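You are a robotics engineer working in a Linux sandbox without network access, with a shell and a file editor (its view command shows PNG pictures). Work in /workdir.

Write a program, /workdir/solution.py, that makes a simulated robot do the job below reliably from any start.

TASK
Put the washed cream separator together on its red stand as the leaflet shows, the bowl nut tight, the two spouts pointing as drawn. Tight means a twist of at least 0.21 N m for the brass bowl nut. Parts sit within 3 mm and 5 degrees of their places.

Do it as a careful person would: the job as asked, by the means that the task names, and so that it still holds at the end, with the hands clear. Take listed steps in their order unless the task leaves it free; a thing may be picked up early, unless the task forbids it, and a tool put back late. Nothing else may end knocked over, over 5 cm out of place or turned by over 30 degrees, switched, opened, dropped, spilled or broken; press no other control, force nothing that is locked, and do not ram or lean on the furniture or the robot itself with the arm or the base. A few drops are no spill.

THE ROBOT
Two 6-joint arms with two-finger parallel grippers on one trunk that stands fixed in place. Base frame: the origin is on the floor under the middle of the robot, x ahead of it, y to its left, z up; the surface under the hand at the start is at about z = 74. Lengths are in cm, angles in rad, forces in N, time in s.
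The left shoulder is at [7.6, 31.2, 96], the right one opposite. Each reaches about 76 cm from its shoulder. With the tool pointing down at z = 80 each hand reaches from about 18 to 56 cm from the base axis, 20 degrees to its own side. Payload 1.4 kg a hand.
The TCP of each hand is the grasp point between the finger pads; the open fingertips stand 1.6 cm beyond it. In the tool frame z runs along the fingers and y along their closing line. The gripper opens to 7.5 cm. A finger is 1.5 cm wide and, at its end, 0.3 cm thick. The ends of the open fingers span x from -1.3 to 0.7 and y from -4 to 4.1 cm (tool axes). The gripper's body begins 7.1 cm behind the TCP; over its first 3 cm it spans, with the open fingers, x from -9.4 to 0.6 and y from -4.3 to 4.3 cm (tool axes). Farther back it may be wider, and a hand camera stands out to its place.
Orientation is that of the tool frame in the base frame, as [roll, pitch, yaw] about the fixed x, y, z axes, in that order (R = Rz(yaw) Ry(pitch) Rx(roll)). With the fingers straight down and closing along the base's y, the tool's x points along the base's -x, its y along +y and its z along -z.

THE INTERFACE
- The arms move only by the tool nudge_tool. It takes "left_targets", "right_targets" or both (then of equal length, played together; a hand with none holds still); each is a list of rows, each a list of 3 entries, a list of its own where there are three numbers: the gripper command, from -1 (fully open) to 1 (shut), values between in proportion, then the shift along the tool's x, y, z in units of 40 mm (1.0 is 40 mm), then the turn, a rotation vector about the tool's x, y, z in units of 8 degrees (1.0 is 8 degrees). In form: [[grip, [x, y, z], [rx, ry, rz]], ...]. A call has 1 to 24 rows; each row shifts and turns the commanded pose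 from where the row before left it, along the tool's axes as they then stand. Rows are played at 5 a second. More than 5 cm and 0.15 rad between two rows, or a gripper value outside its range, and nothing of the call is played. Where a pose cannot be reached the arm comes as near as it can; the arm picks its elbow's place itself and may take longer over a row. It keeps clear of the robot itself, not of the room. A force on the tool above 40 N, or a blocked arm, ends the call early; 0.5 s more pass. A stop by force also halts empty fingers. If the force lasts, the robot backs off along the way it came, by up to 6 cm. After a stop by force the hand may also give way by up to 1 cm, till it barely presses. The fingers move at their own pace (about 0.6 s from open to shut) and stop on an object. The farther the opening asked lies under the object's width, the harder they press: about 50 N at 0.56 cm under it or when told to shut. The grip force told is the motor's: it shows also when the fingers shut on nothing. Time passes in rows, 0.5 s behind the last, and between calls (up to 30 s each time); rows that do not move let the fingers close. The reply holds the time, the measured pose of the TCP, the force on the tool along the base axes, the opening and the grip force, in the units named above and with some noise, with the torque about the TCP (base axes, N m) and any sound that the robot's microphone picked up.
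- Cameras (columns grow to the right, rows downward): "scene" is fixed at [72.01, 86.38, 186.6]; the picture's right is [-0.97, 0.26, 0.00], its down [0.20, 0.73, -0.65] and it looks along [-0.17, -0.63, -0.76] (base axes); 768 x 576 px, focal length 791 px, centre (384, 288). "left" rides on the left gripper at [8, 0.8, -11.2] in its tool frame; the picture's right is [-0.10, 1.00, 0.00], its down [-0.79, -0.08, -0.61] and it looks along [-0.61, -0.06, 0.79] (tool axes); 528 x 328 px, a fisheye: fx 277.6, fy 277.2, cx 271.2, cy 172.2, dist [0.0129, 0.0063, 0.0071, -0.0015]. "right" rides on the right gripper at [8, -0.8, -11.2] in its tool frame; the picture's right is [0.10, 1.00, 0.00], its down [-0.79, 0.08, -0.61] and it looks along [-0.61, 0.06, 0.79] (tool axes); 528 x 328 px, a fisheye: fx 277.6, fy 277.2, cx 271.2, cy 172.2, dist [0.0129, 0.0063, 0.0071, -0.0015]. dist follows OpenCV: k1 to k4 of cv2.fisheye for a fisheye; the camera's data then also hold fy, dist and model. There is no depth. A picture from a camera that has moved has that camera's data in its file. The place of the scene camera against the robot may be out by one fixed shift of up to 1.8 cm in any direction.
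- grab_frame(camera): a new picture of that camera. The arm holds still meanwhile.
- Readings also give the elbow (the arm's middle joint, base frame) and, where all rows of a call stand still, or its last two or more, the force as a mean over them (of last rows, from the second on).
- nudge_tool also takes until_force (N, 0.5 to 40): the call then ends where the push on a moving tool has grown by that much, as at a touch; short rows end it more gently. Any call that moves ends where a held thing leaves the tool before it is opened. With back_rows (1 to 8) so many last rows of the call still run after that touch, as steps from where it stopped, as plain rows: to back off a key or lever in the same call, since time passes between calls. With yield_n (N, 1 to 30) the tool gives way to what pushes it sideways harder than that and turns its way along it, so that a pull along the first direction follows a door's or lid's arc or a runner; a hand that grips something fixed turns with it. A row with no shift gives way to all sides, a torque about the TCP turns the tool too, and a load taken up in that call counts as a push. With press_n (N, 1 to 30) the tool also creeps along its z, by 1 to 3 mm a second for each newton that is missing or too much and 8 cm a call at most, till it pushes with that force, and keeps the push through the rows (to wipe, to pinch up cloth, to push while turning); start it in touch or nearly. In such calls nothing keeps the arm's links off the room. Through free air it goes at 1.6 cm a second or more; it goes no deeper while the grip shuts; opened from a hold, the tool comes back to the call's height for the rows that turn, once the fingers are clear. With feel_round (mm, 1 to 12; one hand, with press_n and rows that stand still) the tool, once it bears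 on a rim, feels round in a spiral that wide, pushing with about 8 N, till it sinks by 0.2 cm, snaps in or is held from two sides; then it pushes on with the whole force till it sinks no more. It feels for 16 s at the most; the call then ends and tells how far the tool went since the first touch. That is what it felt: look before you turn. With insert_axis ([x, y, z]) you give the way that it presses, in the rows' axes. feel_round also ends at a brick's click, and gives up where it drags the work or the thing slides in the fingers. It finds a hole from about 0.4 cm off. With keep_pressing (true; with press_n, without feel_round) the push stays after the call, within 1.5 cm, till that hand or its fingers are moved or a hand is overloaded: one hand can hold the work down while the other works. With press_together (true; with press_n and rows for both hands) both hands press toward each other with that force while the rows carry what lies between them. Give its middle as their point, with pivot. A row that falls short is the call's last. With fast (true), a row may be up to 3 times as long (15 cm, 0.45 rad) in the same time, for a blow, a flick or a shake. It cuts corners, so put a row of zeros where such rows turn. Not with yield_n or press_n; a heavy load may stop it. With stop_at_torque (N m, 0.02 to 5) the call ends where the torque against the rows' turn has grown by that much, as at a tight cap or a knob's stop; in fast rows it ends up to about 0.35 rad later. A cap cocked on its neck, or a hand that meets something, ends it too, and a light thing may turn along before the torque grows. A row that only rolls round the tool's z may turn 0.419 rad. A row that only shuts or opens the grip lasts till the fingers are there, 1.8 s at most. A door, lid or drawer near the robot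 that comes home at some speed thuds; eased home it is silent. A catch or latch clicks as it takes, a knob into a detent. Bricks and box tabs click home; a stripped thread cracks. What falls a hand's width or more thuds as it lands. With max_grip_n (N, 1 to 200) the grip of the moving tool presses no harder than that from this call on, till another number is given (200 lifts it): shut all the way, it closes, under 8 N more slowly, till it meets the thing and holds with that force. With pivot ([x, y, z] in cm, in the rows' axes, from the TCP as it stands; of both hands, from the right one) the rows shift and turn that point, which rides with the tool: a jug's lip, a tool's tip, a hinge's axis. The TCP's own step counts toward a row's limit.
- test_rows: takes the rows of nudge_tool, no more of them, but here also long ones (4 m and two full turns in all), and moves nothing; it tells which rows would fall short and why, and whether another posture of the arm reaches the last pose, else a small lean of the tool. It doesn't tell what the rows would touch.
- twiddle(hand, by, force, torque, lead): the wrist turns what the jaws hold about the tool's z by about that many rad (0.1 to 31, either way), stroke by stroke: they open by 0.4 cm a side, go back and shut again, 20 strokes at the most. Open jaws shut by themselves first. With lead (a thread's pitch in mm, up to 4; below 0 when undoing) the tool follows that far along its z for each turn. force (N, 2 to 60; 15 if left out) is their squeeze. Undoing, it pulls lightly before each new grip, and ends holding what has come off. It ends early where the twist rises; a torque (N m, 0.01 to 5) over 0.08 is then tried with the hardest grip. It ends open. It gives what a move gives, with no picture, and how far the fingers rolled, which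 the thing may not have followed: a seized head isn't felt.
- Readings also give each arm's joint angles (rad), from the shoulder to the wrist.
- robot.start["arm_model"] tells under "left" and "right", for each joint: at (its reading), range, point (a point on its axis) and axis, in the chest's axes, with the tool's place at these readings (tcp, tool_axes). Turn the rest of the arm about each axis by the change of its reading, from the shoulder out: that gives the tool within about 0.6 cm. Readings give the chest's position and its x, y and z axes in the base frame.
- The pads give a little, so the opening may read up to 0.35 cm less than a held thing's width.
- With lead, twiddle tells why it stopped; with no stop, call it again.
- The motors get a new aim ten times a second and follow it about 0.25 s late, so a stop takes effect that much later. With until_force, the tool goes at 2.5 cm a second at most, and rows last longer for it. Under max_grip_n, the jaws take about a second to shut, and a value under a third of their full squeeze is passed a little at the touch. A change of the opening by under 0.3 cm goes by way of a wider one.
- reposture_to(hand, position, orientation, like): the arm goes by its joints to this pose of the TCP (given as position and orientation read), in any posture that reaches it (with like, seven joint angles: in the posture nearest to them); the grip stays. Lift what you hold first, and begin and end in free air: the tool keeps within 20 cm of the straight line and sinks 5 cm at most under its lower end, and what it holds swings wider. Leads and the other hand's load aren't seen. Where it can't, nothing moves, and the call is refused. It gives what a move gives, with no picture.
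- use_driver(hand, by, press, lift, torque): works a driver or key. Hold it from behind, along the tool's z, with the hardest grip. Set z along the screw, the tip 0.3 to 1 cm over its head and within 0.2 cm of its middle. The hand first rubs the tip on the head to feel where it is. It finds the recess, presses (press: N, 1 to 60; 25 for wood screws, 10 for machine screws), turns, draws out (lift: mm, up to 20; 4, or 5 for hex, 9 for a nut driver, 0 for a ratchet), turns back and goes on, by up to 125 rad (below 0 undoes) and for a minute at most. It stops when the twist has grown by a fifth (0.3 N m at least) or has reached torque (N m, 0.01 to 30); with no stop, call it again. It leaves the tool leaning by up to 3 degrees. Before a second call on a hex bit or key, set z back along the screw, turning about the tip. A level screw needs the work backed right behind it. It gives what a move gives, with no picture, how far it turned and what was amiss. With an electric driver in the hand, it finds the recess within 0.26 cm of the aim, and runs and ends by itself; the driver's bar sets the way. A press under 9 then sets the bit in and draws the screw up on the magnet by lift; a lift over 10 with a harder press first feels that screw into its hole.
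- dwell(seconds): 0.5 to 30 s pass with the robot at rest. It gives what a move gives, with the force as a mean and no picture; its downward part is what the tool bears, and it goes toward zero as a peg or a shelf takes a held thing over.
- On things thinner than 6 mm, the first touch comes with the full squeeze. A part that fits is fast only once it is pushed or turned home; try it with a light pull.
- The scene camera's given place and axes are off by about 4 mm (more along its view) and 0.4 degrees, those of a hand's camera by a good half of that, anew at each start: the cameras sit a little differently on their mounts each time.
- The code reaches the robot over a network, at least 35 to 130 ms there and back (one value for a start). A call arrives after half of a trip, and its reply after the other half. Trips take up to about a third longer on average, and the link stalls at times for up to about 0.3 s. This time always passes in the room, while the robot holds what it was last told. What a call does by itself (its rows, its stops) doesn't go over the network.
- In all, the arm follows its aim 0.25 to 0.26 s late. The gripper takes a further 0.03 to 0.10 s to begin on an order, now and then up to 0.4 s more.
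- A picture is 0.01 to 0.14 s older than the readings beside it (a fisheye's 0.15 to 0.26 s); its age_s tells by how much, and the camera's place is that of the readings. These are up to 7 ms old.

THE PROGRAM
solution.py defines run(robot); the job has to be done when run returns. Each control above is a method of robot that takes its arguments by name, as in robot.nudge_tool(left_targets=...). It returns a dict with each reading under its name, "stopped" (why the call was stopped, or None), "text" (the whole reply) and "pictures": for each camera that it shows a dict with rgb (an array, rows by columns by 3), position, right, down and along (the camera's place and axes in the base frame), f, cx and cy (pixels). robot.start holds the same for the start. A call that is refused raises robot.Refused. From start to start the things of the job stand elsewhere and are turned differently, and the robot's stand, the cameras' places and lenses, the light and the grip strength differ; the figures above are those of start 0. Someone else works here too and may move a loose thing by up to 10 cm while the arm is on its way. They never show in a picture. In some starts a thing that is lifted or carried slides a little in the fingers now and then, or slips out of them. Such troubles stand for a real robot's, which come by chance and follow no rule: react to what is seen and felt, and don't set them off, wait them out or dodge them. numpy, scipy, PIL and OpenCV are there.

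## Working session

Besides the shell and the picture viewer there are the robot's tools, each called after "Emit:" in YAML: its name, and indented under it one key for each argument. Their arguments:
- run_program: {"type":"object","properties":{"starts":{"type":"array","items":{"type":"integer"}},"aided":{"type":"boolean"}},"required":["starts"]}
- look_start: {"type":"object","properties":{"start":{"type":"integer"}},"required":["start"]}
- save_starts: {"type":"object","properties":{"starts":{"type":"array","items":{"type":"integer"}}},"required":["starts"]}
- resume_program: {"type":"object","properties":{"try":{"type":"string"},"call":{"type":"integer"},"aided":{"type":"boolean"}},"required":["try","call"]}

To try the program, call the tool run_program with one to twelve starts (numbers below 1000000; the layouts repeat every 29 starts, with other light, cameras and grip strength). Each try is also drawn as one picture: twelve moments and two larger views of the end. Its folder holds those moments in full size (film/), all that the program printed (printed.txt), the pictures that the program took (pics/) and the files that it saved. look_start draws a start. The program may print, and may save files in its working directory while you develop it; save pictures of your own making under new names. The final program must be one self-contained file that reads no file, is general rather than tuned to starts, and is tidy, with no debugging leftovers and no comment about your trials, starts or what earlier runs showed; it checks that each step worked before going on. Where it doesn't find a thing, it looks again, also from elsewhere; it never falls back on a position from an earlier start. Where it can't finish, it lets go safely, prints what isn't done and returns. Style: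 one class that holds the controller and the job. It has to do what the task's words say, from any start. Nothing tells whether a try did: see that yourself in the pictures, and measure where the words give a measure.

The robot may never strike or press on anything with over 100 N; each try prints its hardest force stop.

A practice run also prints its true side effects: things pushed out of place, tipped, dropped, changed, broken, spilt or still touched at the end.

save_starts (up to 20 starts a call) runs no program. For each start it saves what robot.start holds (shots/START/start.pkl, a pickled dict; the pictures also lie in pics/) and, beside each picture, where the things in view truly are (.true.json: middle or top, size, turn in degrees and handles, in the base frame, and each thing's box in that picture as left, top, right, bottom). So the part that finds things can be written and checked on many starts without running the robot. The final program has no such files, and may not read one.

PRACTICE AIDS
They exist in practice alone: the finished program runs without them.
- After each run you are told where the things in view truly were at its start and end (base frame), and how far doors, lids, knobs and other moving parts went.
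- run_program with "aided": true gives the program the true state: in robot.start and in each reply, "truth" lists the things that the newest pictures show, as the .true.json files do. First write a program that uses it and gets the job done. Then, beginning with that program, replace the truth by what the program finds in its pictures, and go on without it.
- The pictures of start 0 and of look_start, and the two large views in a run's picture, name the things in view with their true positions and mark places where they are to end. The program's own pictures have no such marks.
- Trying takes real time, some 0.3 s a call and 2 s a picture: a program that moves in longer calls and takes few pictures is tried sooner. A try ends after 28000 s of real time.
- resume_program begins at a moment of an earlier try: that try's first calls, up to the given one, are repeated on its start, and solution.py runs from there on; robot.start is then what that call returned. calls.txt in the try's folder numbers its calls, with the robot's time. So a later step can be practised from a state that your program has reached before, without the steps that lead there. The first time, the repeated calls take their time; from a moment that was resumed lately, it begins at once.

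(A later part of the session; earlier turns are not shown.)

```bash
cd /workdir; cat src/a_geom.py src/b_vision.py
```

```text
"""Puts the cream separator together on its red stand.

Every part is a turned shape of known profile. Its outline is fitted to the edges in the
pictures, and one Kalman filter holds the places of the parts together with the errors of
the arms and cameras. Lengths are in cm, angles in rad; poses are 4 x 4 matrices.
"""
from collections import Counter
from copy import copy
from functools import partial
from itertools import product
from types import SimpleNamespace as Record

import cv2
import numpy as np
from scipy.spatial import ConvexHull
from scipy.spatial.transform import Rotation

UP = np.array([0.0, 0.0, 1.0])
DEG = np.pi / 180
TABLE = 74.0
HANDS = ("left", "right")
SIDE = {"left": 1, "right": -1}
OTHER = {"left": "right", "right": "left"}
SPOT_GRID = (60, 140)
SPOTS = np.mgrid[20:80, -80:60, TABLE:TABLE + 1].reshape(3, -1).T


# ---------------------------------------------------------------- poses

def unit(v):
    return v / (np.linalg.norm(v, axis=-1, keepdims=True) + 1e-12)


def wrap(angle):
    return (angle + np.pi) % (2 * np.pi) - np.pi


def heading(angle):
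    """The level unit vector at this azimuth."""
    return np.stack([np.cos(angle), np.sin(angle), np.zeros_like(angle, float)], -1)


def azimuth(v):
    return np.arctan2(v[..., 1], v[..., 0])


def spin(vector):
    return Rotation.from_rotvec(vector).as_matrix()


def pose(place=(0, 0, 0), axes=np.eye(3)):
    place = np.asarray(place, float)
    out = np.zeros(np.broadcast_shapes(place.shape[:-1], axes.shape[:-2]) + (4, 4))
    out[..., :3, :3], out[..., :3, 3], out[..., 3, 3] = axes, place, 1
    return out


def inverse(frame):
    return np.linalg.inv(frame)


def transform(frame, points):
    return np.atleast_2d(points) @ np.swapaxes(frame[..., :3, :3], -1, -2) + frame[..., None, :3, 3]


def stepped(frame, step):
    """The pose shifted by step[:3] and turned about its own origin by step[3:]."""
    return pose(frame[..., :3, 3] + step[..., :3], spin(step[..., 3:]) @ frame[..., :3, :3])


def step_between(start, end):
    turn = Rotation.from_matrix(end[..., :3, :3] @ np.swapaxes(start[..., :3, :3], -1, -2))
    return np.concatenate([end[..., :3, 3] - start[..., :3, 3], turn.as_rotvec()], -1)


def raised(frame, height):
    return pose(height * UP) @ frame


def lean(frame):
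    """The angle between a part's axis and the vertical."""
    return np.arccos(np.clip(frame[2, 2], -1, 1))


def turned_about(frame, centre, angle):
    """The pose turned about the vertical through centre."""
    return pose(centre, spin(np.multiply.outer(angle, UP))) @ pose(-centre) @ frame


def level_gap(a, b):
    return np.linalg.norm((a - b)[..., :2], axis=-1)


def distances(points, others):
    """The distance from each point to each of the others."""
    squares = (points ** 2).sum(-1)[..., None] + (others ** 2).sum(-1) - 2 * points @ others.T
    return np.sqrt(np.maximum(squares, 0))


def line(start, end):
    """Closely spaced poses along the straight way between two poses."""
    return stepped(start, np.linspace(0, 1, 25)[:, None] * step_between(start, end))


def leg_length(leg):
    """The length of a way, with a turn of one radian counting as 12 cm."""
    steps = step_between(leg[:-1], leg[1:])
    return np.linalg.norm(steps * [1, 1, 1, 12, 12, 12], axis=1).sum()


def bearing_of(tool):
    return azimuth(tool[..., :3, 1]) - np.pi / 2


def tool_axes(bearing, tilt):
    """Fingers that close level and lean from straight down by tilt towards bearing."""
    bearing, tilt = np.broadcast_arrays(np.asarray(bearing, float), np.asarray(tilt, float))
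    along = np.sin(tilt)[..., None] * heading(bearing) - np.cos(tilt)[..., None] * UP
    across = heading(bearing + np.pi / 2)
    return np.stack([np.cross(across, along), across, along], -1)


# ---------------------------------------------------------------- the arms

SHOULDER, UPPER_ARM, FOREARM, WRIST, HAND, TCP_OFFSET = 2.0, 26.4, 25.23, 7.38, 16.64, 4.42
JOINT_LOW = np.array([-2.55, -1.53, 0.0, -1.295, -1.53, -2.059])
JOINT_HIGH = np.array([2.55, 2.05, 2.81, 1.776, 1.53, 2.059])


def arm_base(hand):
    return np.array([6.0, 30.0 * SIDE[hand], 96.0])


def joints_for(hand, tool):
    """Swing, shoulder, elbow, wrist pitch, wrist yaw and roll for a pose, and the spare reach."""
    x, z = tool[..., :3, 0], tool[..., :3, 2]
    knuckle = tool[..., :3, 3] - TCP_OFFSET * x - HAND * z - arm_base(hand)
    swing = azimuth(knuckle)
    out, across = heading(swing), heading(swing + np.pi / 2)
    pitch = wrap(np.arctan2((z * out).sum(-1), z[..., 2]) - 2) + 2
    reach = np.hypot(knuckle[..., 0], knuckle[..., 1]) - SHOULDER - WRIST * np.sin(pitch)
    rise = knuckle[..., 2] - WRIST * np.cos(pitch)
    span = np.hypot(reach, rise)
    elbow = np.arccos(np.clip((span ** 2 - UPPER_ARM ** 2 - FOREARM ** 2) / (2 * UPPER_ARM * FOREARM), -1, 1))
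    shoulder = np.arctan2(reach, rise) - np.arctan2(FOREARM * np.sin(elbow), UPPER_ARM + FOREARM * np.cos(elbow))
    unrolled = np.cos(pitch)[..., None] * out - np.sin(pitch)[..., None] * UP
    roll = np.arctan2((x * np.cross(z, unrolled)).sum(-1), (x * unrolled).sum(-1))
    yaw = np.arcsin(np.clip((z * across).sum(-1), -1, 1))
    joints = np.stack([swing, shoulder, elbow, pitch - shoulder - elbow, yaw, roll], -1)
    return joints, UPPER_ARM + FOREARM - span


def arm_chain(hand, joints):
    """The tool's pose, and the places of shoulder, elbow, wrist and knuckle."""
    out, across = heading(joints[..., 0]), heading(joints[..., 0] + np.pi / 2)
    slopes = np.cumsum(joints[..., 1:4], -1)[..., None]
    links = np.sin(slopes) * out[..., None, :] + np.cos(slopes) * UP
    lengths = np.array([[UPPER_ARM], [FOREARM], [WRIST]])
    places = arm_base(hand) + np.cumsum(np.concatenate([SHOULDER * out[..., None, :], lengths * links], -2), -2)
    yaw, roll = joints[..., 4:5], joints[..., 5:6]
    z = np.cos(yaw) * links[..., 2, :] + np.sin(yaw) * across
    unrolled = np.cross(across, links[..., 2, :])
    x = np.cos(roll) * unrolled + np.sin(roll) * np.cross(z, unrolled)
    return pose(places[..., 3, :] + HAND * z + TCP_OFFSET * x, np.stack([x, np.cross(z, x), z], -1)), places


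def joint_errors(hand, joints, errors):
    """How far the joints stand from their readings.

    errors holds six fixed offsets, six rates of sag under the arm's weight, and a shift of the
    tool. The joints' share of that shift grows as the elbow straightens.
    """
    tool, places = arm_chain(hand, joints)
    shoulder, elbow, wrist, knuckle = np.moveaxis(places, -2, 0)
    masses = [(1.2, (shoulder + elbow) / 2), (0.9, (elbow + wrist) / 2), (0.4, knuckle),
              (0.7, knuckle + 7 * tool[..., :3, 2])]
    across = heading(joints[..., 0] + np.pi / 2)
    axes = [across, across, across, np.cross(across, unit(knuckle - wrist))]
    loads = np.zeros(joints.shape)
    for k, (hinge, axis) in enumerate(zip((shoulder, elbow, wrist, knuckle), axes)):
        lever = sum(mass * (centre - hinge) for mass, centre in masses[k:])
        loads[..., k + 1] = (np.cross(lever, -0.0981 * UP) * axis).sum(-1)
    share = wrap(joints_for(hand, pose(1e-3 * errors[..., 12:15]) @ tool)[0] - joints) / 1e-3
    share -= share[..., 2:3] / (1 + (joints[..., 2:3] / 0.09) ** 2) * np.array([0, -0.5, 1, -0.5, 0, 0])
    return errors[..., :6] + errors[..., 6:12] * loads + share


# The finger's cross-sections as (z, x of its back, thickness), and the hand behind it as spheres.
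FINGER_SECTIONS = ((1.45, -.5, .3), (.7, -1.2, .4), (-.2, -2, .55), (-1.2, -3, .8), (-2.3, -4, 1.1),
                   (-3.3, -5.1, 1.5), (-4.4, -6.7, 2), (-6, -9.6, 2.7))
PALM_SPHERES = ([(x, y, -7.5, 1.6) for x in (-8, -5.6, -3.2, -.8) for y in (-3, 0, 3)]
                + [(-4.4, 0, z, 3.2) for z in (-10.5, -13.5, -16.6)] + [(-8, 0, -9.6, 1.9)]
                + [(x, 0, -11.6, 1.1) for x in (0, 2, 4, 6)])
PLATFORM = np.array([(-8, -43.5, 60), (17.8, 43.5, 87.5)])


def arm_spheres(hand, tool, opening):
    """Centres and radii of spheres that fill fingers, hand, camera, wrist and arm, and which are fingers."""
    fingers = [(x, side * (opening + thick) / 2, z, thick / 2) for z, back, thick in FINGER_SECTIONS for side in (-1, 1)
               for x in np.linspace(0.55 - thick / 2, back + thick / 2, round((0.55 - back) / max(thick, 0.8)) + 1)]
    spheres = np.array(fingers + PALM_SPHERES + [(8, 0.8 * SIDE[hand], -11.6, 1.7)])
    joints = joints_for(hand, tool)[0]
    shoulder, elbow, wrist, knuckle = np.moveaxis(arm_chain(hand, joints)[1], -2, 0)
    motor = knuckle - 6.3 * np.cross(heading(joints[..., 0] + np.pi / 2), unit(knuckle - wrist))
    links = ([motor] + [wrist + share * (elbow - wrist) for share in np.linspace(0, 1, 6)]
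             + [elbow + share * (shoulder - elbow) for share in np.linspace(0.2, 0.8, 4)])
    centres = np.concatenate([transform(tool, spheres[:, :3]), np.stack(links, -2)], -2)
    radii = np.r_[spheres[:, 3], [4.5] * len(links)]
    return centres, radii, np.arange(len(radii)) < len(fingers)


def sweep(hand, start, end):
    """Closely spaced poses along the way between two poses that follows the arm's swing."""
    base, ends = arm_base(hand), np.array([start, end])
    swings = azimuth(ends[:, :3, 3] - base)
    bearings = swings + wrap(bearing_of(ends) - swings)
    shares = np.linspace(0, 1, 25)
    places = transform(pose(axes=spin(-swings[:, None] * UP)), (ends[:, :3, 3] - base)[:, None])[:, 0]
    path = line(*pose(places, spin(-bearings[:, None] * UP) @ ends[:, :3, :3]))
    swung, turned = (spin(np.interp(shares, (0, 1), angles)[:, None] * UP) for angles in (swings, bearings))
    return pose(base + (swung @ path[:, :3, 3:])[..., 0], turned @ path[:, :3, :3])


def closeness(gap, least, ample):
    """0 for an ample gap, 1 for the least one that will do, and more below that."""
    return np.maximum((ample - gap) / (ample - least), 0)


def crowding(centres, radii, other_arm):
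    """How close each set of spheres comes to the other arm."""
    places, sizes, _ = other_arm
    return closeness((distances(centres, places) - sizes).min(-1) - radii, 0.5, 4).max(-1, initial=0)


def penalty(risk):
    return risk ** 2 + 20 * np.maximum(risk - 1, 0)

# ---------------------------------------------------------------- shapes

def turned(*profile):
    """A solid of revolution; its (radius, height) profile runs out along the foot, up and in again."""
    profile = np.array(profile, float)
    sides = np.roll(profile, -1, 0) - profile
    bends = np.abs(wrap(azimuth(sides) - azimuth(np.roll(sides, 1, 0))))
    rims = np.flatnonzero((bends > 26 * DEG) & (profile[:, 0] > 0.25))
    filled = np.zeros((int(20 * profile[:, 1].max()) + 320, int(20 * profile[:, 0].max()) + 160), np.uint8)
    cv2.fillPoly(filled, [np.int32(np.round(20 * profile + [0, 160]))], 1)
    gaps = (cv2.distanceTransform(1 - filled, cv2.DIST_L2, 0) - cv2.distanceTransform(filled, cv2.DIST_L2, 0)) / 20
    return Record(profile=profile, sides=sides, rims=rims, radius=profile[:, 0].max(), height=profile[:, 1].max(),
                  gaps=gaps)


def gap_to(shape, points):
    """How far points in a solid's frame are from it, up to 8 cm."""
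    column = np.minimum(20 * np.hypot(points[..., 0], points[..., 1]) + 0.5, shape.gaps.shape[1] - 1)
    return shape.gaps[np.clip(20 * points[..., 2] + 160.5, 0, len(shape.gaps) - 1).astype(int), column.astype(int)]


SHAPES = {
    "stand": turned((0, 0), (7, 0), (7, .6), (6.6, .6), (6, 6.2), (5.92, 6.55), (5.72, 6.82), (5.4, 6.97), (5.1, 7),
                    (4.6, 7), (4.6, 7.6), (4.1, 7.6), (4.1, 7), (1.4, 7), (1.4, 7.8), (.33, 7.8), (.33, 8.5),
                    (.24, 8.72), (0, 8.8)),
    "base": turned((0, 0), (3.5, 0), (3.5, .8), (2.8, .8), (2.8, 1.15), (.6, 1.15), (.6, 8.26), (.42, 8.8),
                   (.31, 8.8), (.31, 7), (0, 7)),
    "ring": turned((2.9, .05), (3.25, .05), (3.25, .5), (2.9, .5)),
    "holder": turned((0, 0), (2.7, 0), (1.44, 1.8), (.89, 1.8), (.88, 4.3), (.8, 4.6), (.63, 4.6), (.63, 1), (0, 1)),
    "silver disc": turned((0, 0), (2.7, 0), (1.44, 1.8), (.94, 1.8), (.94, .2), (0, .2)),
    "brass disc": turned((0, 0), (2.7, 0), (1.44, 1.8), (1.24, 1.8), (1.24, 2.8), (.94, 2.8), (.94, .2), (0, .2)),
    "hood": turned((0, 0), (3.2, 0), (3.2, 2.8), (1.69, 5.25), (1.69, 6), (.6, 6), (.6, 4), (0, 4)),
    "nut": turned((.62, 0), (1.39, 0), (1.39, 1.3), (.62, 1.3)),
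    "white spout": turned((4.7, 0), (5, 0), (5, 4.55), (5.8, 4.55), (5.8, 6.6), (5.5, 6.6), (5.5, 4.8), (4.2, 4.8),
                          (4.2, 5.45), (3.9, 5.5), (3.9, 4.5), (4.7, 4.5)),
    "yellow spout": turned((2.6, 0), (5.2, 0), (5.2, .62), (5.8, .62), (5.8, 4), (5.5, 4), (5.5, .92), (2.9, .92),
                           (2.9, 1.5), (2.6, 1.5)),
    "chamber": turned((0, 0), (5.2, 0), (5.2, .62), (5.8, .62), (5.8, 3.6), (5.5, 3.6), (5.5, 1.04), (3.1, 1.04),
                      (3.1, 1.68), (2.8, 1.62), (2.8, 1.04), (0, 1.04)),
    "float": turned((0, 0), (2.4, 0), (2.6, .4), (2.6, 2), (0, 2)),
    "tank": turned((0, 0), (5.2, 0), (5.2, .6), (5.7, .6), (7.35, 2.58), (7.52, 3), (8.55, 8.39), (8.26, 8.5),
                   (7.24, 3.07), (7.07, 2.69), (5.44, 1.05), (1.1, 1.05), (1.1, 2.85), (.72, 2.85), (.6, 2.6),
                   (.6, .9), (0, .9)),
    "plug": turned((0, 0), (.55, 0), (.55, 7.6), (1.08, 7.6), (1.08, 9.5), (0, 9.5)),
}

# What some parts lie on when they are laid out: a peg of the drying board, its socket, or two rails.
PEG = turned((0, 0), (4.6, 0), (4.6, 1.3), (1.1, 1.3), (1.1, 4.3), (.7, 4.3), (.7, 5.2), (0, 5.2))
RESTS = {"silver disc": PEG, "brass disc": PEG,
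         "plug": turned((0, 0), (4.6, 0), (4.6, 1.3), (1.05, 1.3), (1.05, 4.1), (0, 4.1)),
         "ring": turned((0, 0), (4.5, 0), (4.5, 1.1), (0, 1.1))}

# A spout's pipe: points along its axis, and its radius.
PIPES = {"white spout": (np.linspace((6.4, 0, 5.55), (11.2, 0, 4.95), 12), 0.78),
         "yellow spout": (np.linspace((6.4, 0, 2.15), (11.2, 0, 1.5), 12), 0.7)}

# The ranges of redness, blueness and lightness against the table.
COLOURS = {
    "grey": ((.09, .19), (.07, .24), (-.8, 2)), "brass": ((.22, .52), (-1.6, -.35), (-1.2, 2)),
    "blue": ((-.8, -.12), (.35, 1), (-1.2, 1)), "orange": ((.6, 1.3), (-1, -.2), (-.8, 1)),
    "red": ((.45, 1.6), (0, .45), (-1.8, .3)), "black": ((0, .3), (-.02, .4), (-3, -.55)),
    "white": ((.08, .2), (0, .24), (-.15, 2)), "table": ((-.02, .02), (-.03, .03), (-.6, .4)),
}
LOOKS = {kind: Record(colour=colour, foot=foot) for kind, colour, foot in (
    ("stand", "red", 0), ("chamber", "blue", 0), ("yellow spout", "brass", 0), ("tank", "grey", 0),
    ("white spout", "grey", 0), ("float", "orange", 0), ("brass disc", "brass", 2.8), ("base", "grey", 0),
    ("hood", "grey", 0), ("silver disc", "grey", 2.8), ("holder", "grey", 0), ("ring", "black", 1.4),
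    ("plug", "black", 1.7), ("nut", "brass", 0))}

# One finger as (x, outward from its pad, z) in tool axes: the lines that its camera sees, and its bulk.
FINGER_LINES = (np.array([(-3.18, 0, -2.2), (-2.02, 0, -.3), (-.32, 0, 1.65)]),
< truncated lines 309-325 >
...(np.array([-1, 1])[:, None, None] * np.sqrt(np.maximum(square, 0)) - b) / a
    share = (points[:, 2:] + t * way[:, 2:] - shape.profile[:, 1]) / rise
    return ((square > 0) & (t > 0.06) & (t < length) & (share >= 0) & (share <= 1)).any((0, 2))


def behind_convex(faces, points, eye):
    start = points @ faces[:, :3].T + faces[:, 3]
    end = faces[:, :3] @ eye + faces[:, 3]
    crossing = start / np.where(np.abs(start - end) < 1e-9, 1e-9, start - end)
    enter = np.where(start > end, crossing, 0).max(1)
    leave = np.where(start > end, 1, crossing).min(1)
    return np.maximum(enter, 0) < np.minimum(leave, 1)


def behind_gripper(width, points, eye):
    """Whether palm or fingers hide points given in tool axes."""
    hidden = behind_convex(PALM_FACES, points, eye)
    for mirror in np.array([(1, 1, 1), (1, -1, 1)]):
        pad = np.array([0, width / 2, 0])
        hidden |= behind_convex(FINGER_FACES, points * mirror - pad, eye * mirror - pad)
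    return hidden


def turned_outline(shape, eye, spacing):
    """Points along the rims and silhouette that the eye sees, with their directions, in the solid's frame."""
    points, directions, facing = [], [], azimuth(eye)
    for radius, height in shape.profile[shape.rims]:
        count = max(8, int(2 * np.pi * radius / spacing))
        angles = facing + np.arange(count) * 2 * np.pi / count
        points.append(radius * heading(angles) + height * UP)
        directions.append(heading(angles + np.pi / 2))
    for (radius, height), (widening, rise) in zip(shape.profile, shape.sides):
        if rise < 0.25 or radius == 0:
            continue
        cosine = (radius + widening / rise * (eye[2] - height)) / (np.hypot(eye[0], eye[1]) + 1e-6)
        if abs(cosine) < 1:
            count = max(1, int(np.hypot(widening, rise) / spacing))
            shares = (np.arange(count)[:, None] + 0.5) / count
            for out in heading(facing + np.array([-1, 1]) * np.arccos(cosine)):
                points.append((radius + shares * widening) * out + (height + shares * rise) * UP)
                directions.append(np.tile(unit(widening * out + rise * UP), (count, 1)))
    points, directions = np.vstack(points), np.vstack(directions)
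    seen = ~behind_turned(shape, points + 0.02 * unit(points * [1, 1, 0]) * (directions[:, 2:] != 0), eye)
    return points[seen], directions[seen]


def mark_outline(kind, eyes):
    """The mark that shows which way a thing faces: the stand's label or a spout's pipe, both along its x.

    For each eye, gives its outline with directions, points on it and points beside it, in the thing's frame.
    """
    if kind == "stand":
        def on_side(angles, heights):
            return (6.75 - 0.107 * heights)[:, None] * heading(angles * DEG) + heights[:, None] * UP
        ends, heights = np.repeat([-1.0, 1.0], 12), np.tile(np.linspace(3.3, 5, 12), 2)
        mark = [on_side(33.5 * ends, heights), np.tile(UP, (24, 1)), on_side(ends * np.tile([31, 29, 15], 8), heights),
                on_side(ends * np.tile([36, 38, 42], 8), heights)]
        return np.broadcast_to(np.array(mark)[:, None], (4, len(eyes), 24, 3))
    axis, radius = PIPES[kind]
    axis, along = np.vstack([axis, axis]), unit(axis[-1] - axis[0])
    aside = radius * unit(np.cross(along, eyes[:, None] - axis)) * np.repeat([-1, 1], 12)[:, None]
    return np.array([axis + aside, along + 0 * aside, axis + 0.5 * aside, axis + 1.6 * aside])


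def finger_outline(width):
    points, directions = [], []
    for line in FINGER_LINES:
        for start, end in zip(line, line[1:]):
            count = int(np.linalg.norm(end - start) / 0.15)
            shares = (np.arange(count)[:, None] + 0.5) / count
            for mirror in np.array([(1, 1, 1), (1, -1, 1)]):
                points.append((start + shares * (end - start) + [0, width / 2, 0]) * mirror)
                directions.append(np.tile(unit(end - start) * mirror, (count, 1)))
    return np.vstack(points), np.vstack(directions)


# ---------------------------------------------------------------- pictures

def picture_pose(picture):
    axes = np.array([picture["right"], picture["down"], picture["along"]]).T
    return pose(picture["position"], Rotation.from_matrix(axes).as_matrix())


def make_view(picture):
    """A picture with its lens, its tones evened out, and its edge strength in eight directions."""
    tones = np.sqrt(picture["rgb"].astype(np.float32) + 4)
    tones *= 10 / np.median(tones)
    soft = cv2.GaussianBlur(tones, (0, 0), 1.0)
    dx, dy = cv2.Sobel(soft, cv2.CV_32F, 1, 0) / 8, cv2.Sobel(soft, cv2.CV_32F, 0, 1) / 8
    slopes = np.array([np.linalg.norm(dx * np.cos(a) + dy * np.sin(a), axis=2) for a in np.arange(8) * np.pi / 8])
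    edges = np.maximum(slopes - np.roll(slopes, 4, 0), 0)
    return Record(rgb=picture["rgb"], tones=cv2.GaussianBlur(tones, (0, 0), 0.6), edges=edges / (edges + 0.2),
                  size=np.array(tones.shape[1::-1]), focal=np.array([picture["f"], picture.get("fy", picture["f"])]),
                  centre=np.array([picture["cx"], picture["cy"]]) - 0.5, fisheye=picture.get("dist"),
                  given=picture_pose(picture), pose=picture_pose(picture), colours={}, fits={}, found={})


def seen(view, thing):
    """True if the view showed the thing, False if it was missing there, None if it was out of sight."""
    return view.found.get(thing.slot.start)


def project(view, points):
    local = (points - view.pose[:3, 3]) @ view.pose[:3, :3]
    if view.fisheye is None:
        return local[..., :2] / np.maximum(local[..., 2:], 1e-3) * view.focal + view.centre
    off_axis = np.hypot(local[..., 0], local[..., 1]) + 1e-9
    angle = np.arctan2(off_axis, local[..., 2])
    bent = angle * np.polyval([*view.fisheye[::-1], 1], angle ** 2)
    return local[..., :2] * (bent / off_axis)[..., None] * view.focal + view.centre


def in_picture(view, pixels, border=4):
    return ((pixels > border) & (pixels < view.size - 1 - border)).all(-1)


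def sample(image, pixels):
    """The image between its pixels; pixels is a table of (column, row)."""
    return cv2.remap(image, pixels.astype(np.float32), None, cv2.INTER_LINEAR, borderMode=cv2.BORDER_REPLICATE)


def edge_strength(view, pixels, normals):
    direction = np.round(azimuth(normals) * 8 / np.pi).astype(int) % 8
    pixels = np.clip(np.round(pixels).astype(int), 0, view.size - 1)
    return view.edges[direction, pixels[..., 1], pixels[..., 0]]


def outline_in(view, points, directions):
    """Where an outline falls in the picture, its normals there, and how its pixels follow a shift."""
    pixels = project(view, points)
    flow = np.stack([project(view, points + 0.01 * axis) - pixels for axis in np.eye(3)], -1) / 0.01
    along = unit(np.einsum("nij,nj->ni", flow, directions))
    return pixels, along[:, ::-1] * [-1, 1], flow


def nearest_edges(view, pixels, normals, width):
    """How far along each normal the likeliest edge lies, and how clear it is (0 to 1)."""
    offsets = np.arange(-width - 1, width + 1.01, 0.5)
    line = pixels[:, None] + normals[:, None] * offsets[:, None]
    along = (normals[:, ::-1] * [-1, 1])[:, None]
    tones = sum(sample(view.tones, line + k * along) for k in (-1, 0, 1)) / 3
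    slope = np.linalg.norm(tones[:, 2:] - tones[:, :-2], axis=2)
    left, middle, right, offsets = slope[:, :-2], slope[:, 1:-1], slope[:, 2:], offsets[2:-2]
    merit = ((middle >= right) & (middle > left)) * middle / (middle + 0.4) * np.exp(-1.4 * (offsets / width) ** 2)
    best = np.arange(len(pixels)), merit.argmax(1)
    left, middle, right, found = left[best], middle[best], right[best], merit[best] > 0
    distance = offsets[best[1]] + 0.25 * (left - right) / np.minimum(left - 2 * middle + right, -1e-6)
    return distance * found, found * middle ** 2 / (middle ** 2 + 0.09)


def body_flow(view, points, directions, origin):
    """An outline's pixels and normals, and how they follow a shift of the body and a turn about its origin."""
    pixels, normals, flow = outline_in(view, points, directions)
    flow = np.concatenate([flow, np.cross((points - origin)[:, None], flow)], -1)
    return pixels, normals, flow, np.einsum("ni,nij->nj", normals, flow)


def best_step(view, points, directions, origin, spread):
    """The step within the given covariance that lays an outline best onto the picture's edges."""
    thin = slice(None, None, max(1, len(points) // 100))
    pixels, normals, flow, slopes = body_flow(view, points[thin], directions[thin], origin)
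    root = np.linalg.cholesky(spread)
    gains, axes = np.linalg.eigh(root.T @ slopes.T @ slopes @ root / len(slopes))
    counts = np.minimum(2.5 * np.sqrt(np.maximum(gains[2:], 0)), (2, 5, 14, 20)).astype(int)
    grid = np.stack(np.meshgrid(*[np.arange(-n, n + 1) * 3 / (n + 0.5) for n in counts]), -1).reshape(-1, 4)
    grid = grid[(grid ** 2).sum(1) < 10]
    steps = grid @ (root @ axes[:, 2:]).T
    moved = pixels + (steps @ flow.reshape(-1, 6).T).reshape(len(steps), -1, 2)
    return steps[np.argmax(60 * edge_strength(view, moved, normals).mean(1) - 0.5 * (grid ** 2).sum(1))]


def fit_outline(view, trace, start, spread):
    """Fits a body's pose to the picture, from a guess and its covariance; None if too little shows.

    trace(pose) gives the body's visible outline. The score is the share of it that lies on edges.
    """
    points, directions = trace(start)
    if len(points) < 16:
        return None
    stiffness = np.linalg.inv(spread)
    step = best_step(view, points, directions, start[:3, 3], spread)
    for width in (4, 4, 3, 2.5, 2, 1.5):
        found = stepped(start, step)
        points, directions = trace(found)
        if len(points) < 16:
            return None
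        pixels, normals, _, slopes = body_flow(view, points, directions, found[:3, 3])
        distance, clarity = nearest_edges(view, pixels, normals, width)
        weights = clarity / (1 + (distance / (0.3 * width)) ** 2) / (0.15 + len(points) / 400)
        covariance = np.linalg.inv(stiffness + slopes.T @ (slopes * weights[:, None]))
        step = step + covariance @ (slopes.T @ (weights * distance) - stiffness @ step)
    score = np.mean(edge_strength(view, pixels, normals) * np.exp(-0.5 * (distance / 0.8) ** 2) * (clarity > 0))
    return Record(pose=stepped(start, step), step=step, covariance=covariance, score=score, points=len(points),
                  surprise=step @ stiffness @ step)


def tints(view):
    """Redness, blueness and lightness of each pixel against those of the green table."""
    logs = np.log(cv2.GaussianBlur(view.rgb.astype(np.float32), (0, 0), 0.8) + 6)
    values = np.stack([logs[..., 0] - logs[..., 1], logs[..., 2] - logs[..., 1], logs[..., 1]], -1)
    pixels = project(view, np.mgrid[25:70, -45:45, TABLE:TABLE + 1].reshape(3, -1).T)
    table = sample(values, pixels[None])[0][in_picture(view, pixels)]
    green = table[(table[:, 0] < -0.02) & (table[:, 1] < -0.05)]
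    if len(green) < 50:
        return values - np.float32([-0.14, -0.22, np.median(values[..., 2])])
    alike = np.linalg.norm((green[:, None] - green[::10]) * [1, 1, 0.15], axis=2) < 0.05
    return values - np.median(green[alike[:, alike.sum(0).argmax()]], 0)


def colour_map(view, colour):
    """How well each pixel fits the colour, from 0 to 1."""
    if not view.colours:
        view.tints = tints(view)
    if colour not in view.colours:
        low, high = np.float32(COLOURS[colour]).T
        beyond = np.maximum(np.maximum(low - view.tints, view.tints - high), 0) / np.float32([0.05, 0.05, 0.2])
        view.colours[colour] = np.exp(-0.5 * (beyond ** 2).sum(-1))
    return view.colours[colour]


def surface_points(shape, count):
    """Points spread evenly over a solid."""
    areas = np.r_[0, np.cumsum(np.linalg.norm(shape.sides, axis=1) * (shape.profile + shape.sides / 2)[:, 0])]
    marks = np.interp((np.arange(count) + 0.5) / count, areas / areas[-1], np.arange(len(areas)))
    radius, height = (shape.profile[marks.astype(int)] + (marks % 1)[:, None] * shape.sides[marks.astype(int)]).T
    return radius[:, None] * heading(2.4 * np.arange(count)) + height[:, None] * UP


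def outer_points(kind):
    """Points over a part, its rims and its pipe."""
    shape = SHAPES[kind]
    rims = [radius * heading(np.arange(12) * np.pi / 6) + height * UP
            for radius, height in shape.profile[[1, shape.profile[:, 0].argmax()]]]
    return np.vstack([surface_points(shape, 30), *rims, *PIPES.get(kind, ())[:1]])


def colour_share(view, colours, places, points):
    return np.concatenate([sample(colours, project(view, part[:, None] + points)).mean(1)
                           for part in np.array_split(places, len(places) // 9999 + 1)])


def likeness(view, colours, shape, places):
    """How much the picture looks like this solid standing at each of these neighbouring places."""
    eye = view.pose[:3, 3] - places.mean(0)
    inside, right, turns = 0.95 * surface_points(shape, 40), unit(np.cross(UP, eye)), np.arange(6)[:, None, None]
    beside = (inside + 0.7 * (np.cos(turns) * right + np.sin(turns) * np.cross(unit(eye), right))).reshape(-1, 3)
    beside = np.vstack([beside[~behind_turned(shape, 2 * beside - eye, eye)], (shape.radius + 1) * right])
    beside = beside[::max(1, len(beside) // 24)]
    points, directions = turned_outline(shape, eye, max(0.2, shape.radius / 5))
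    normals = outline_in(view, points + places.mean(0), directions)[1]
    pixels = project(view, places[:, None] + points)
    edges = (edge_strength(view, pixels, normals) * in_picture(view, pixels)).mean(1)
    return edges + 0.4 * (colour_share(view, colours, places, inside) - colour_share(view, colours, places, beside))


def likely_places(view, kind, foot, is_free):
    """The free places within reach where the picture looks like a thing of this kind, the likeliest first."""
    shape, colours = SHAPES[kind], colour_map(view, LOOKS[kind].colour)
    grid = np.mgrid[10:92:0.9, -100:85:0.9, :1].reshape(3, -1).T + (TABLE + foot) * UP
    grid = grid[(np.hypot(grid[:, 0] - 6, np.abs(grid[:, 1]) - 30) < 86) & is_free(grid)
                & in_picture(view, project(view, grid + shape.height / 2 * UP))
                & (np.linalg.norm(grid - view.pose[:3, 3], axis=1) < view.focal[0] / 3.9)]
    if not len(grid):
        return []
    inside = colour_share(view, colours, grid, 0.8 * surface_points(shape, 16))
    around = colour_share(view, colours, grid, (shape.radius + 1.5) * heading(np.arange(12) * np.pi / 6))
    grid = grid[(inside > 0.3) & (around < inside + 0.1) & (around < 0.8)]
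    blocks, fine = (grid[:, :2] // 4.5) @ [100, 1], np.mgrid[-0.3:0.4:0.3, -0.3:0.4:0.3, :1].reshape(3, -1).T
    found = []
    for block in np.unique(blocks):
        places = (grid[blocks == block, None] + fine).reshape(-1, 3)
        merits = likeness(view, colours, shape, places)
        found.append(Record(merit=merits.max(), place=places[merits.argmax()]))
    return sorted(found, key=lambda find: -find.merit)
```

```bash
cd /workdir; sed -n 68,95p src/b_vision.py; sed -n 1,250p src/c_filter.py
```

```text
    ("hood", "grey", 0), ("silver disc", "grey", 2.8), ("holder", "grey", 0), ("ring", "black", 1.4),
    ("plug", "black", 1.7), ("nut", "brass", 0))}

# One finger as (x, outward from its pad, z) in tool axes: the lines that its camera sees, and its bulk.
FINGER_LINES = (np.array([(-3.18, 0, -2.2), (-2.02, 0, -.3), (-.32, 0, 1.65)]),
                np.array([(.6, .31, .98), (.65, .49, -.3), (.7, .68, -1.5), (.75, 1.39, -3.3), (.8, 1.95, -4.8)]))
FINGER_FACES = ConvexHull([(.7, -.1, 1.75), (-.45, -.1, 1.75), (.7, .4, 1.75), (-2.2, -.1, -.2), (-6, -.1, -5),
                           (.9, -.1, -5), (.9, 2.2, -5), (-3, 2.2, -5)]).equations
PALM_FACES = ConvexHull([(x, y, z) for x in (-9.4, 1.2) for y in (-6.5, 6.5) for z in (-8, -4.6)]).equations


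def behind_turned(shape, points, eye):
    """Whether the solid stands between each point and the eye, all in its own frame."""
    length = np.linalg.norm(eye - points, axis=1, keepdims=True)
    way = (eye - points) / length
    rise = np.where(np.abs(shape.sides[:, 1]) < 1e-3, 1e-3, shape.sides[:, 1])
    slope = shape.sides[:, 0] / rise
    radius, growth = shape.profile[:, 0] + slope * (points[:, 2:] - shape.profile[:, 1]), slope * way[:, 2:]
    a = (way[:, :2] ** 2).sum(1, keepdims=True) - growth ** 2 + 1e-12
    b = (points[:, :2] * way[:, :2]).sum(1, keepdims=True) - radius * growth
    square = b * b - a * ((points[:, :2] ** 2).sum(1, keepdims=True) - radius ** 2)
    t = (np.array([-1, 1])[:, None, None] * np.sqrt(np.maximum(square, 0)) - b) / a
    share = (points[:, 2:] + t * way[:, 2:] - shape.profile[:, 1]) / rise
    return ((square > 0) & (t > 0.06) & (t < length) & (share >= 0) & (share <= 1)).any((0, 2))


def behind_convex(faces, points, eye):
    start = points @ faces[:, :3].T + faces[:, 3]


# ---------------------------------------------------------------- the parts and how they go together

def grip(width, opening, floor, band, force, wall=0.0, slant=0.0, steepest=np.pi / 2, dislike=0.0):
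    """A way to hold a part: across its middle, or by its wall at the given radius.

    The fingertips end floor above the part's foot, and the pads bear band above them.
    Tilted by more than steepest, the hand's camera sees too little of the part.
    """
    return Record(width=width, opening=opening, floor=floor, band=band, force=force, wall=wall, slant=slant,
                  steepest=steepest, dislike=dislike)


DISC_GRIPS = (grip(5.35, 7, -.6, .7, 12), grip(5.3, 7, .05, .15, 8, dislike=3))
GRIPS = {
    "base": (grip(1.2, 4, 2.2, 1.4, 200), grip(1.2, 4, 5.6, 1.4, 200)),
    "ring": (grip(6.5, 7.5, .05, .3, 12, steepest=46 * DEG),),
    "holder": (grip(1.78, 4.5, 2.1, 1.1, 20),),
    "silver disc": DISC_GRIPS,
    "brass disc": DISC_GRIPS,
    "hood": (grip(6.4, 7.5, .8, 1, 25), grip(3.38, 5.5, 5.2, .45, 25, dislike=0.3)),
    "nut": (grip(2.86, 4.4, .42, .6, 20),),
    "white spout": (grip(.32, 1.5, 5.1, .9, 200, wall=5.64),),
    "yellow spout": (grip(.32, 2, 1.9, 1.2, 200, wall=5.64),),
    "chamber": (grip(.32, 2, 1.7, 1.1, 200, wall=5.64),),
    "float": (grip(5.2, 6.6, .85, .65, 15),),
    "tank": (grip(.25, 2.2, 6.2, 1.3, 200, wall=8.25, slant=10.5 * DEG),),
    "plug": (grip(2.16, 4, 7.7, 1, 25, steepest=46 * DEG),),
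}
FLANGE_GRIP = grip(6.9, 7.5, .05, .6, 200)
FINGERTIP = np.array([0.5, 0.0, 1.6])
NUT_HOME, NUT_PITCH, NUT_TWIST, NUT_GRIP = 15.1, 0.15, 0.42, 54


def fitting(kind, onto, gates, seat, drop=0.0, turn=None, snug=False, sway=3 * DEG):
    """One step of the leaflet. Heights are those of the part's foot over the table.

    At each gate the part begins to pass something; it is let go drop above its seat.
    turn is the direction of its pipe, counted from that of the stand's label.
    A snug part has to be worked into its seat. Seated, it seems to lean by sway at the most.
    """
    return Record(kind=kind, onto=onto, gates=gates, seat=seat, drop=drop, turn=turn, snug=snug, sway=sway)


LEAFLET = (
    fitting("base", "stand", (8.8,), 7.8),
    fitting("ring", "base", (16.6, 9.0), 8.6, drop=0.1, snug=True),
    fitting("holder", "base", (16.6, 14.8), 9.0),
    *(fitting("silver disc", "base", (16.6, 14.8, 11.9), 9.0 + 0.385 * n, drop=0.5) for n in range(1, 7)),
    fitting("brass disc", "base", (16.6, 14.8), 11.7, drop=0.5),
    fitting("hood", "base", (16.6, 11.8), 9.1),
    fitting("nut", "base", (16.6,), 16.0),
    fitting("white spout", "stand", (16.6, 7.6), 7.0, drop=0.1, turn=-90 * DEG),
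    fitting("yellow spout", "white spout", (16.6, 13.6), 13.0, drop=0.1, turn=90 * DEG),
    fitting("chamber", "yellow spout", (17.0,), 16.4, drop=0.1),
    fitting("float", "chamber", (20.0, 18.1), 17.4, drop=0.1),
    fitting("tank", "chamber", (20.0,), 19.4, drop=0.1),
    fitting("plug", "tank", (27.9, 22.3), 20.4, drop=0.3, sway=12 * DEG),
)
NEEDED = Counter(["stand"] + [step.kind for step in LEAFLET])
INNER_PARTS = ("holder", "silver disc", "brass disc")
STACKED_PARTS = ("white spout", "yellow spout", "chamber", "tank")
LARGE_PARTS = (*STACKED_PARTS, "base", "plug")
AWKWARD, IMPOSSIBLE = 3.0, 45.0
TILTS = np.r_[0:45:5, 45:78:2.5] * DEG
BEARINGS = np.arange(36) * 10 * DEG
LOOKOUTS = (((0, 22, 24), (-35, 18, 30), (0, 3, 30), (40, 18, 30)), ((15, 30, 12), (-20, 25, 15), (55, 20, 20)))


def grip_poses(way, short=0.0):
    """The tool in a part's frame for each tilt (and side of a wall), stopping short of its middle by so much."""
    slope = np.tan(TILTS) + 1e-6
    behind = np.minimum(way.band * slope, 2.2)
    ahead = np.minimum(way.band / slope, np.cos(TILTS) + (way.band - np.sin(TILTS)) * np.tan(42 * DEG - TILTS))
    tips = np.outer((behind - ahead) / 2, heading(0.0)) - way.band * UP
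    aside = np.sqrt(max(way.wall ** 2 - short ** 2, 0))
    return np.concatenate([pose([-short, side * aside, way.floor + way.band], spin([-side * way.slant, 0, 0]))
                           @ pose(tips, tool_axes(0, TILTS)) @ pose(-FINGERTIP)
                           for side in ((-1, 1) if way.wall else (0,))])


def lift_for(thing):
    """How far a thing has to rise to come clear of what it lies on."""
    if thing.fitted:
        return thing.fitted.gates[0] + 2 - thing.fitted.seat
    return max(RESTS[thing.kind].height - LOOKS[thing.kind].foot + 1 if thing.kind in RESTS else 0, 2.5)


class Mishap(Exception):
    """A step went wrong and has to be tried again."""


class Unfinished(Exception):
    """The job cannot be finished."""


# ---------------------------------------------------------------- the robot and its job

# The filter's state: for each arm its joint errors, the tilt of its root, the error of its camera's
# mount, a slack that changes from place to place, and how far a held part has slid in its fingers;
# then the fixed camera's error; then the places of the things.
ARM_SPREAD = np.r_[[1.0 * DEG] * 3, [3 * DEG] * 3, 0, .003, .003, .012, .012, 0, [2.0] * 3, [.4 * DEG] * 3,
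                   [.25] * 3, [.3 * DEG] * 3, [.08] * 3, [.13 * DEG] * 3, [0] * 6]
SHIFT, ROOT, MOUNT, SLACK, SLIDE = slice(12, 15), slice(15, 18), slice(18, 24), slice(24, 30), slice(30, 36)
STATE = {"left": slice(0, 36), "right": slice(36, 72), "scene": slice(72, 78)}
SLIDE_SPREAD = np.array([0.2, 0.12, 0.2, 2 * DEG, 4 * DEG, 2 * DEG])
SCENE_SPREAD = np.r_[[1.0] * 3, [.45 * DEG] * 3]


class Assembler:
    """Finds the parts, moves the arms and puts the separator together."""

    def __init__(self, robot):
        self.robot = robot
        self.readings = robot.start
        self.state = np.zeros(STATE["scene"].stop)
        self.spread = np.diag(np.r_[ARM_SPREAD, ARM_SPREAD, SCENE_SPREAD] ** 2)
        self.things = []
        self.rests = []
        self.failures = []
        self.bare_table = np.zeros(len(SPOTS), bool)
        self.arms = {}
        for hand in HANDS:
            reading = self.reading(hand)
            mount = inverse(reading) @ picture_pose(robot.start["pictures"][hand])
            self.arms[hand] = Record(aim=reading, lead=np.zeros(6), grip=-1.0, mount=mount, looked_from=reading,
                                     held=None, grasp=None, way=None, hold_seen=False)
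            # However the joints are off, the fingertips lie close to where they are read.
            nudged = self.tool(hand, errors=1e-4 * np.eye(len(ARM_SPREAD)))
            slopes = np.zeros((3, len(self.state)))
            slopes[:, STATE[hand]] = step_between(reading, nudged)[:, :3].T / 1e-4
            doubt = slopes @ self.spread @ slopes.T + 0.7 ** 2 * np.eye(3)
            self.spread -= self.spread @ slopes.T @ np.linalg.solve(doubt, slopes @ self.spread)

    # ------------------------------------------------------------ where things are

    def reading(self, hand):
        axes = Rotation.from_euler("xyz", self.readings[hand + "_orientation"]).as_matrix()
        return pose(self.readings[hand + "_position"], axes)

    def width(self, hand):
        return self.readings[hand + "_width"]

    def tool(self, hand, reading=None, errors=None):
        """Where the tool truly is when it reads so."""
        reading = self.reading(hand) if reading is None else reading
        errors = self.state[STATE[hand]] if errors is None else errors
        joints = joints_for(hand, reading)[0]
        bent = arm_chain(hand, joints + joint_errors(hand, joints, errors))[0]
        root = pose(arm_base(hand), spin(errors[..., ROOT])) @ pose(-arm_base(hand))
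        return stepped(root @ bent, errors[..., SLACK])

    def joints(self, hand, tool, rounds=12):
        """The joint readings that truly bring the tool to this pose, and the spare reach."""
        errors = self.state[STATE[hand]]
        tool = pose(arm_base(hand), spin(-errors[ROOT])) @ pose(-arm_base(hand)) @ stepped(tool, -errors[SLACK])
        true, spare = joints_for(hand, tool)
        joints, shifted_spare = joints_for(hand, pose(-errors[SHIFT]) @ tool)
        joints = joints - errors[:6]
        for _ in range(rounds):
            joints[..., 2] = np.maximum(joints[..., 2], 0.2)
            joints += 0.7 * (true - joints - joint_errors(hand, joints, errors))
        return joints, np.minimum(spare, 2 * shifted_spare - spare)

    def camera_pose(self, view, errors=None):
        errors = self.state[STATE[view.camera]] if errors is None else errors
        if view.camera == "scene":
            return stepped(view.given, errors)
        mount = self.arms[view.camera].mount
        return self.tool(view.camera, view.given @ inverse(mount), errors) @ stepped(mount, errors[..., MOUNT])

    def named(self, kind):
        return [thing for thing in self.things if thing.kind == kind]

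    def same(self, thing):
        """This record's own entry for a thing out of an imagined scene, or the other way round."""
        return next(other for other in self.things if other.slot == thing.slot)

    def waiting(self, kind):
        """The things of this kind that are still to be fitted, the nearest first."""
        return sorted((thing for thing in self.named(kind) if not thing.fitted),
                      key=lambda thing: min(level_gap(self.place(thing), arm_base(hand)) for hand in HANDS))

    def holder(self, thing):
        return next((hand for hand in HANDS if self.arms[hand].held is thing), None)

    def standing(self):
        return [thing for thing in self.things if not self.holder(thing)]

    def place(self, thing):
        return self.state[thing.slot]

    def hold(self, hand, errors=None):
        """The pose of the held part in the tool's frame."""
        errors = self.state[STATE[hand]] if errors is None else errors
        return stepped(np.eye(4), errors[..., SLIDE]) @ self.arms[hand].grasp

    def thing_pose(self, thing):
        """The pose of a thing's foot; its x runs toward its label or pipe."""
        hand = self.holder(thing)
        return self.tool(hand) @ self.hold(hand) if hand else pose(self.place(thing), spin(thing.yaw * UP))

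    def fade(self, hand, part, kept, spread):
        """Keeps only this share of what is known about a part of an arm's state, and adds this doubt."""
        slot = np.arange(len(self.state))[STATE[hand]][part]
        self.state[slot] *= kept
        self.spread[slot] *= kept
        self.spread[:, slot] *= kept
        self.spread[slot, slot] += spread ** 2

    def add_thing(self, kind, place, spread):
        size = len(self.state)
        thing = Record(kind=kind, slot=slice(size, size + 3), shape=SHAPES[kind], yaw=0.0, yaw_doubt=np.pi,
                       wobble=0.0, home=place, fitted=None, seated=None,
                       resting=kind in RESTS and place[2] > TABLE + 1)
        self.state, self.spread = np.pad(self.state, (0, 3)), np.pad(self.spread, (0, 3))
        self.things.append(thing)
        self.set_place(thing, place, spread)
        return thing

    def forget(self, thing):
        self.things = [other for other in self.things if other is not thing]

    def set_place(self, thing, place, spread, carrier=None):
        """Starts a thing's place anew; standing on a carrier, it shares the doubt about that one's place."""
        self.state[thing.slot] = place
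        self.spread[thing.slot] = self.spread[carrier.slot] if carrier else 0
        self.spread[:, thing.slot] = self.spread[:, carrier.slot] if carrier else 0
        self.spread[thing.slot, thing.slot] += np.diag(np.square(spread))

    def doubt(self, thing, aside, height=0.0):
        """Allows for a thing having been shifted by about so much."""
        self.spread[thing.slot, thing.slot] += np.diag([aside, aside, height]) ** 2

    def assume(self, thing, target):
        """Notes that a thing has left its place, and with a target that it now stands there."""
        if thing.resting:
            self.rests.append((RESTS[thing.kind], np.r_[self.place(thing)[:2], TABLE]))
        thing.resting, thing.seated = False, None
        thing.fitted = target.step if target and target.carrier else None
        if target:
            doubt = (0.07, 0.07, 0.15) if target.carrier else (0.5, 0.5, 0.15)
            self.set_place(thing, [*self.centre(target)[:2], TABLE + target.seat], doubt, target.carrier)

    def imagined(self):
        """A copy of the scene as it is known, to try out later steps on."""
        twin = copy(self)
        twin.state, twin.spread, twin.rests = self.state.copy(), self.spread.copy(), list(self.rests)
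        twin.things = [copy(thing) for thing in self.things]
```

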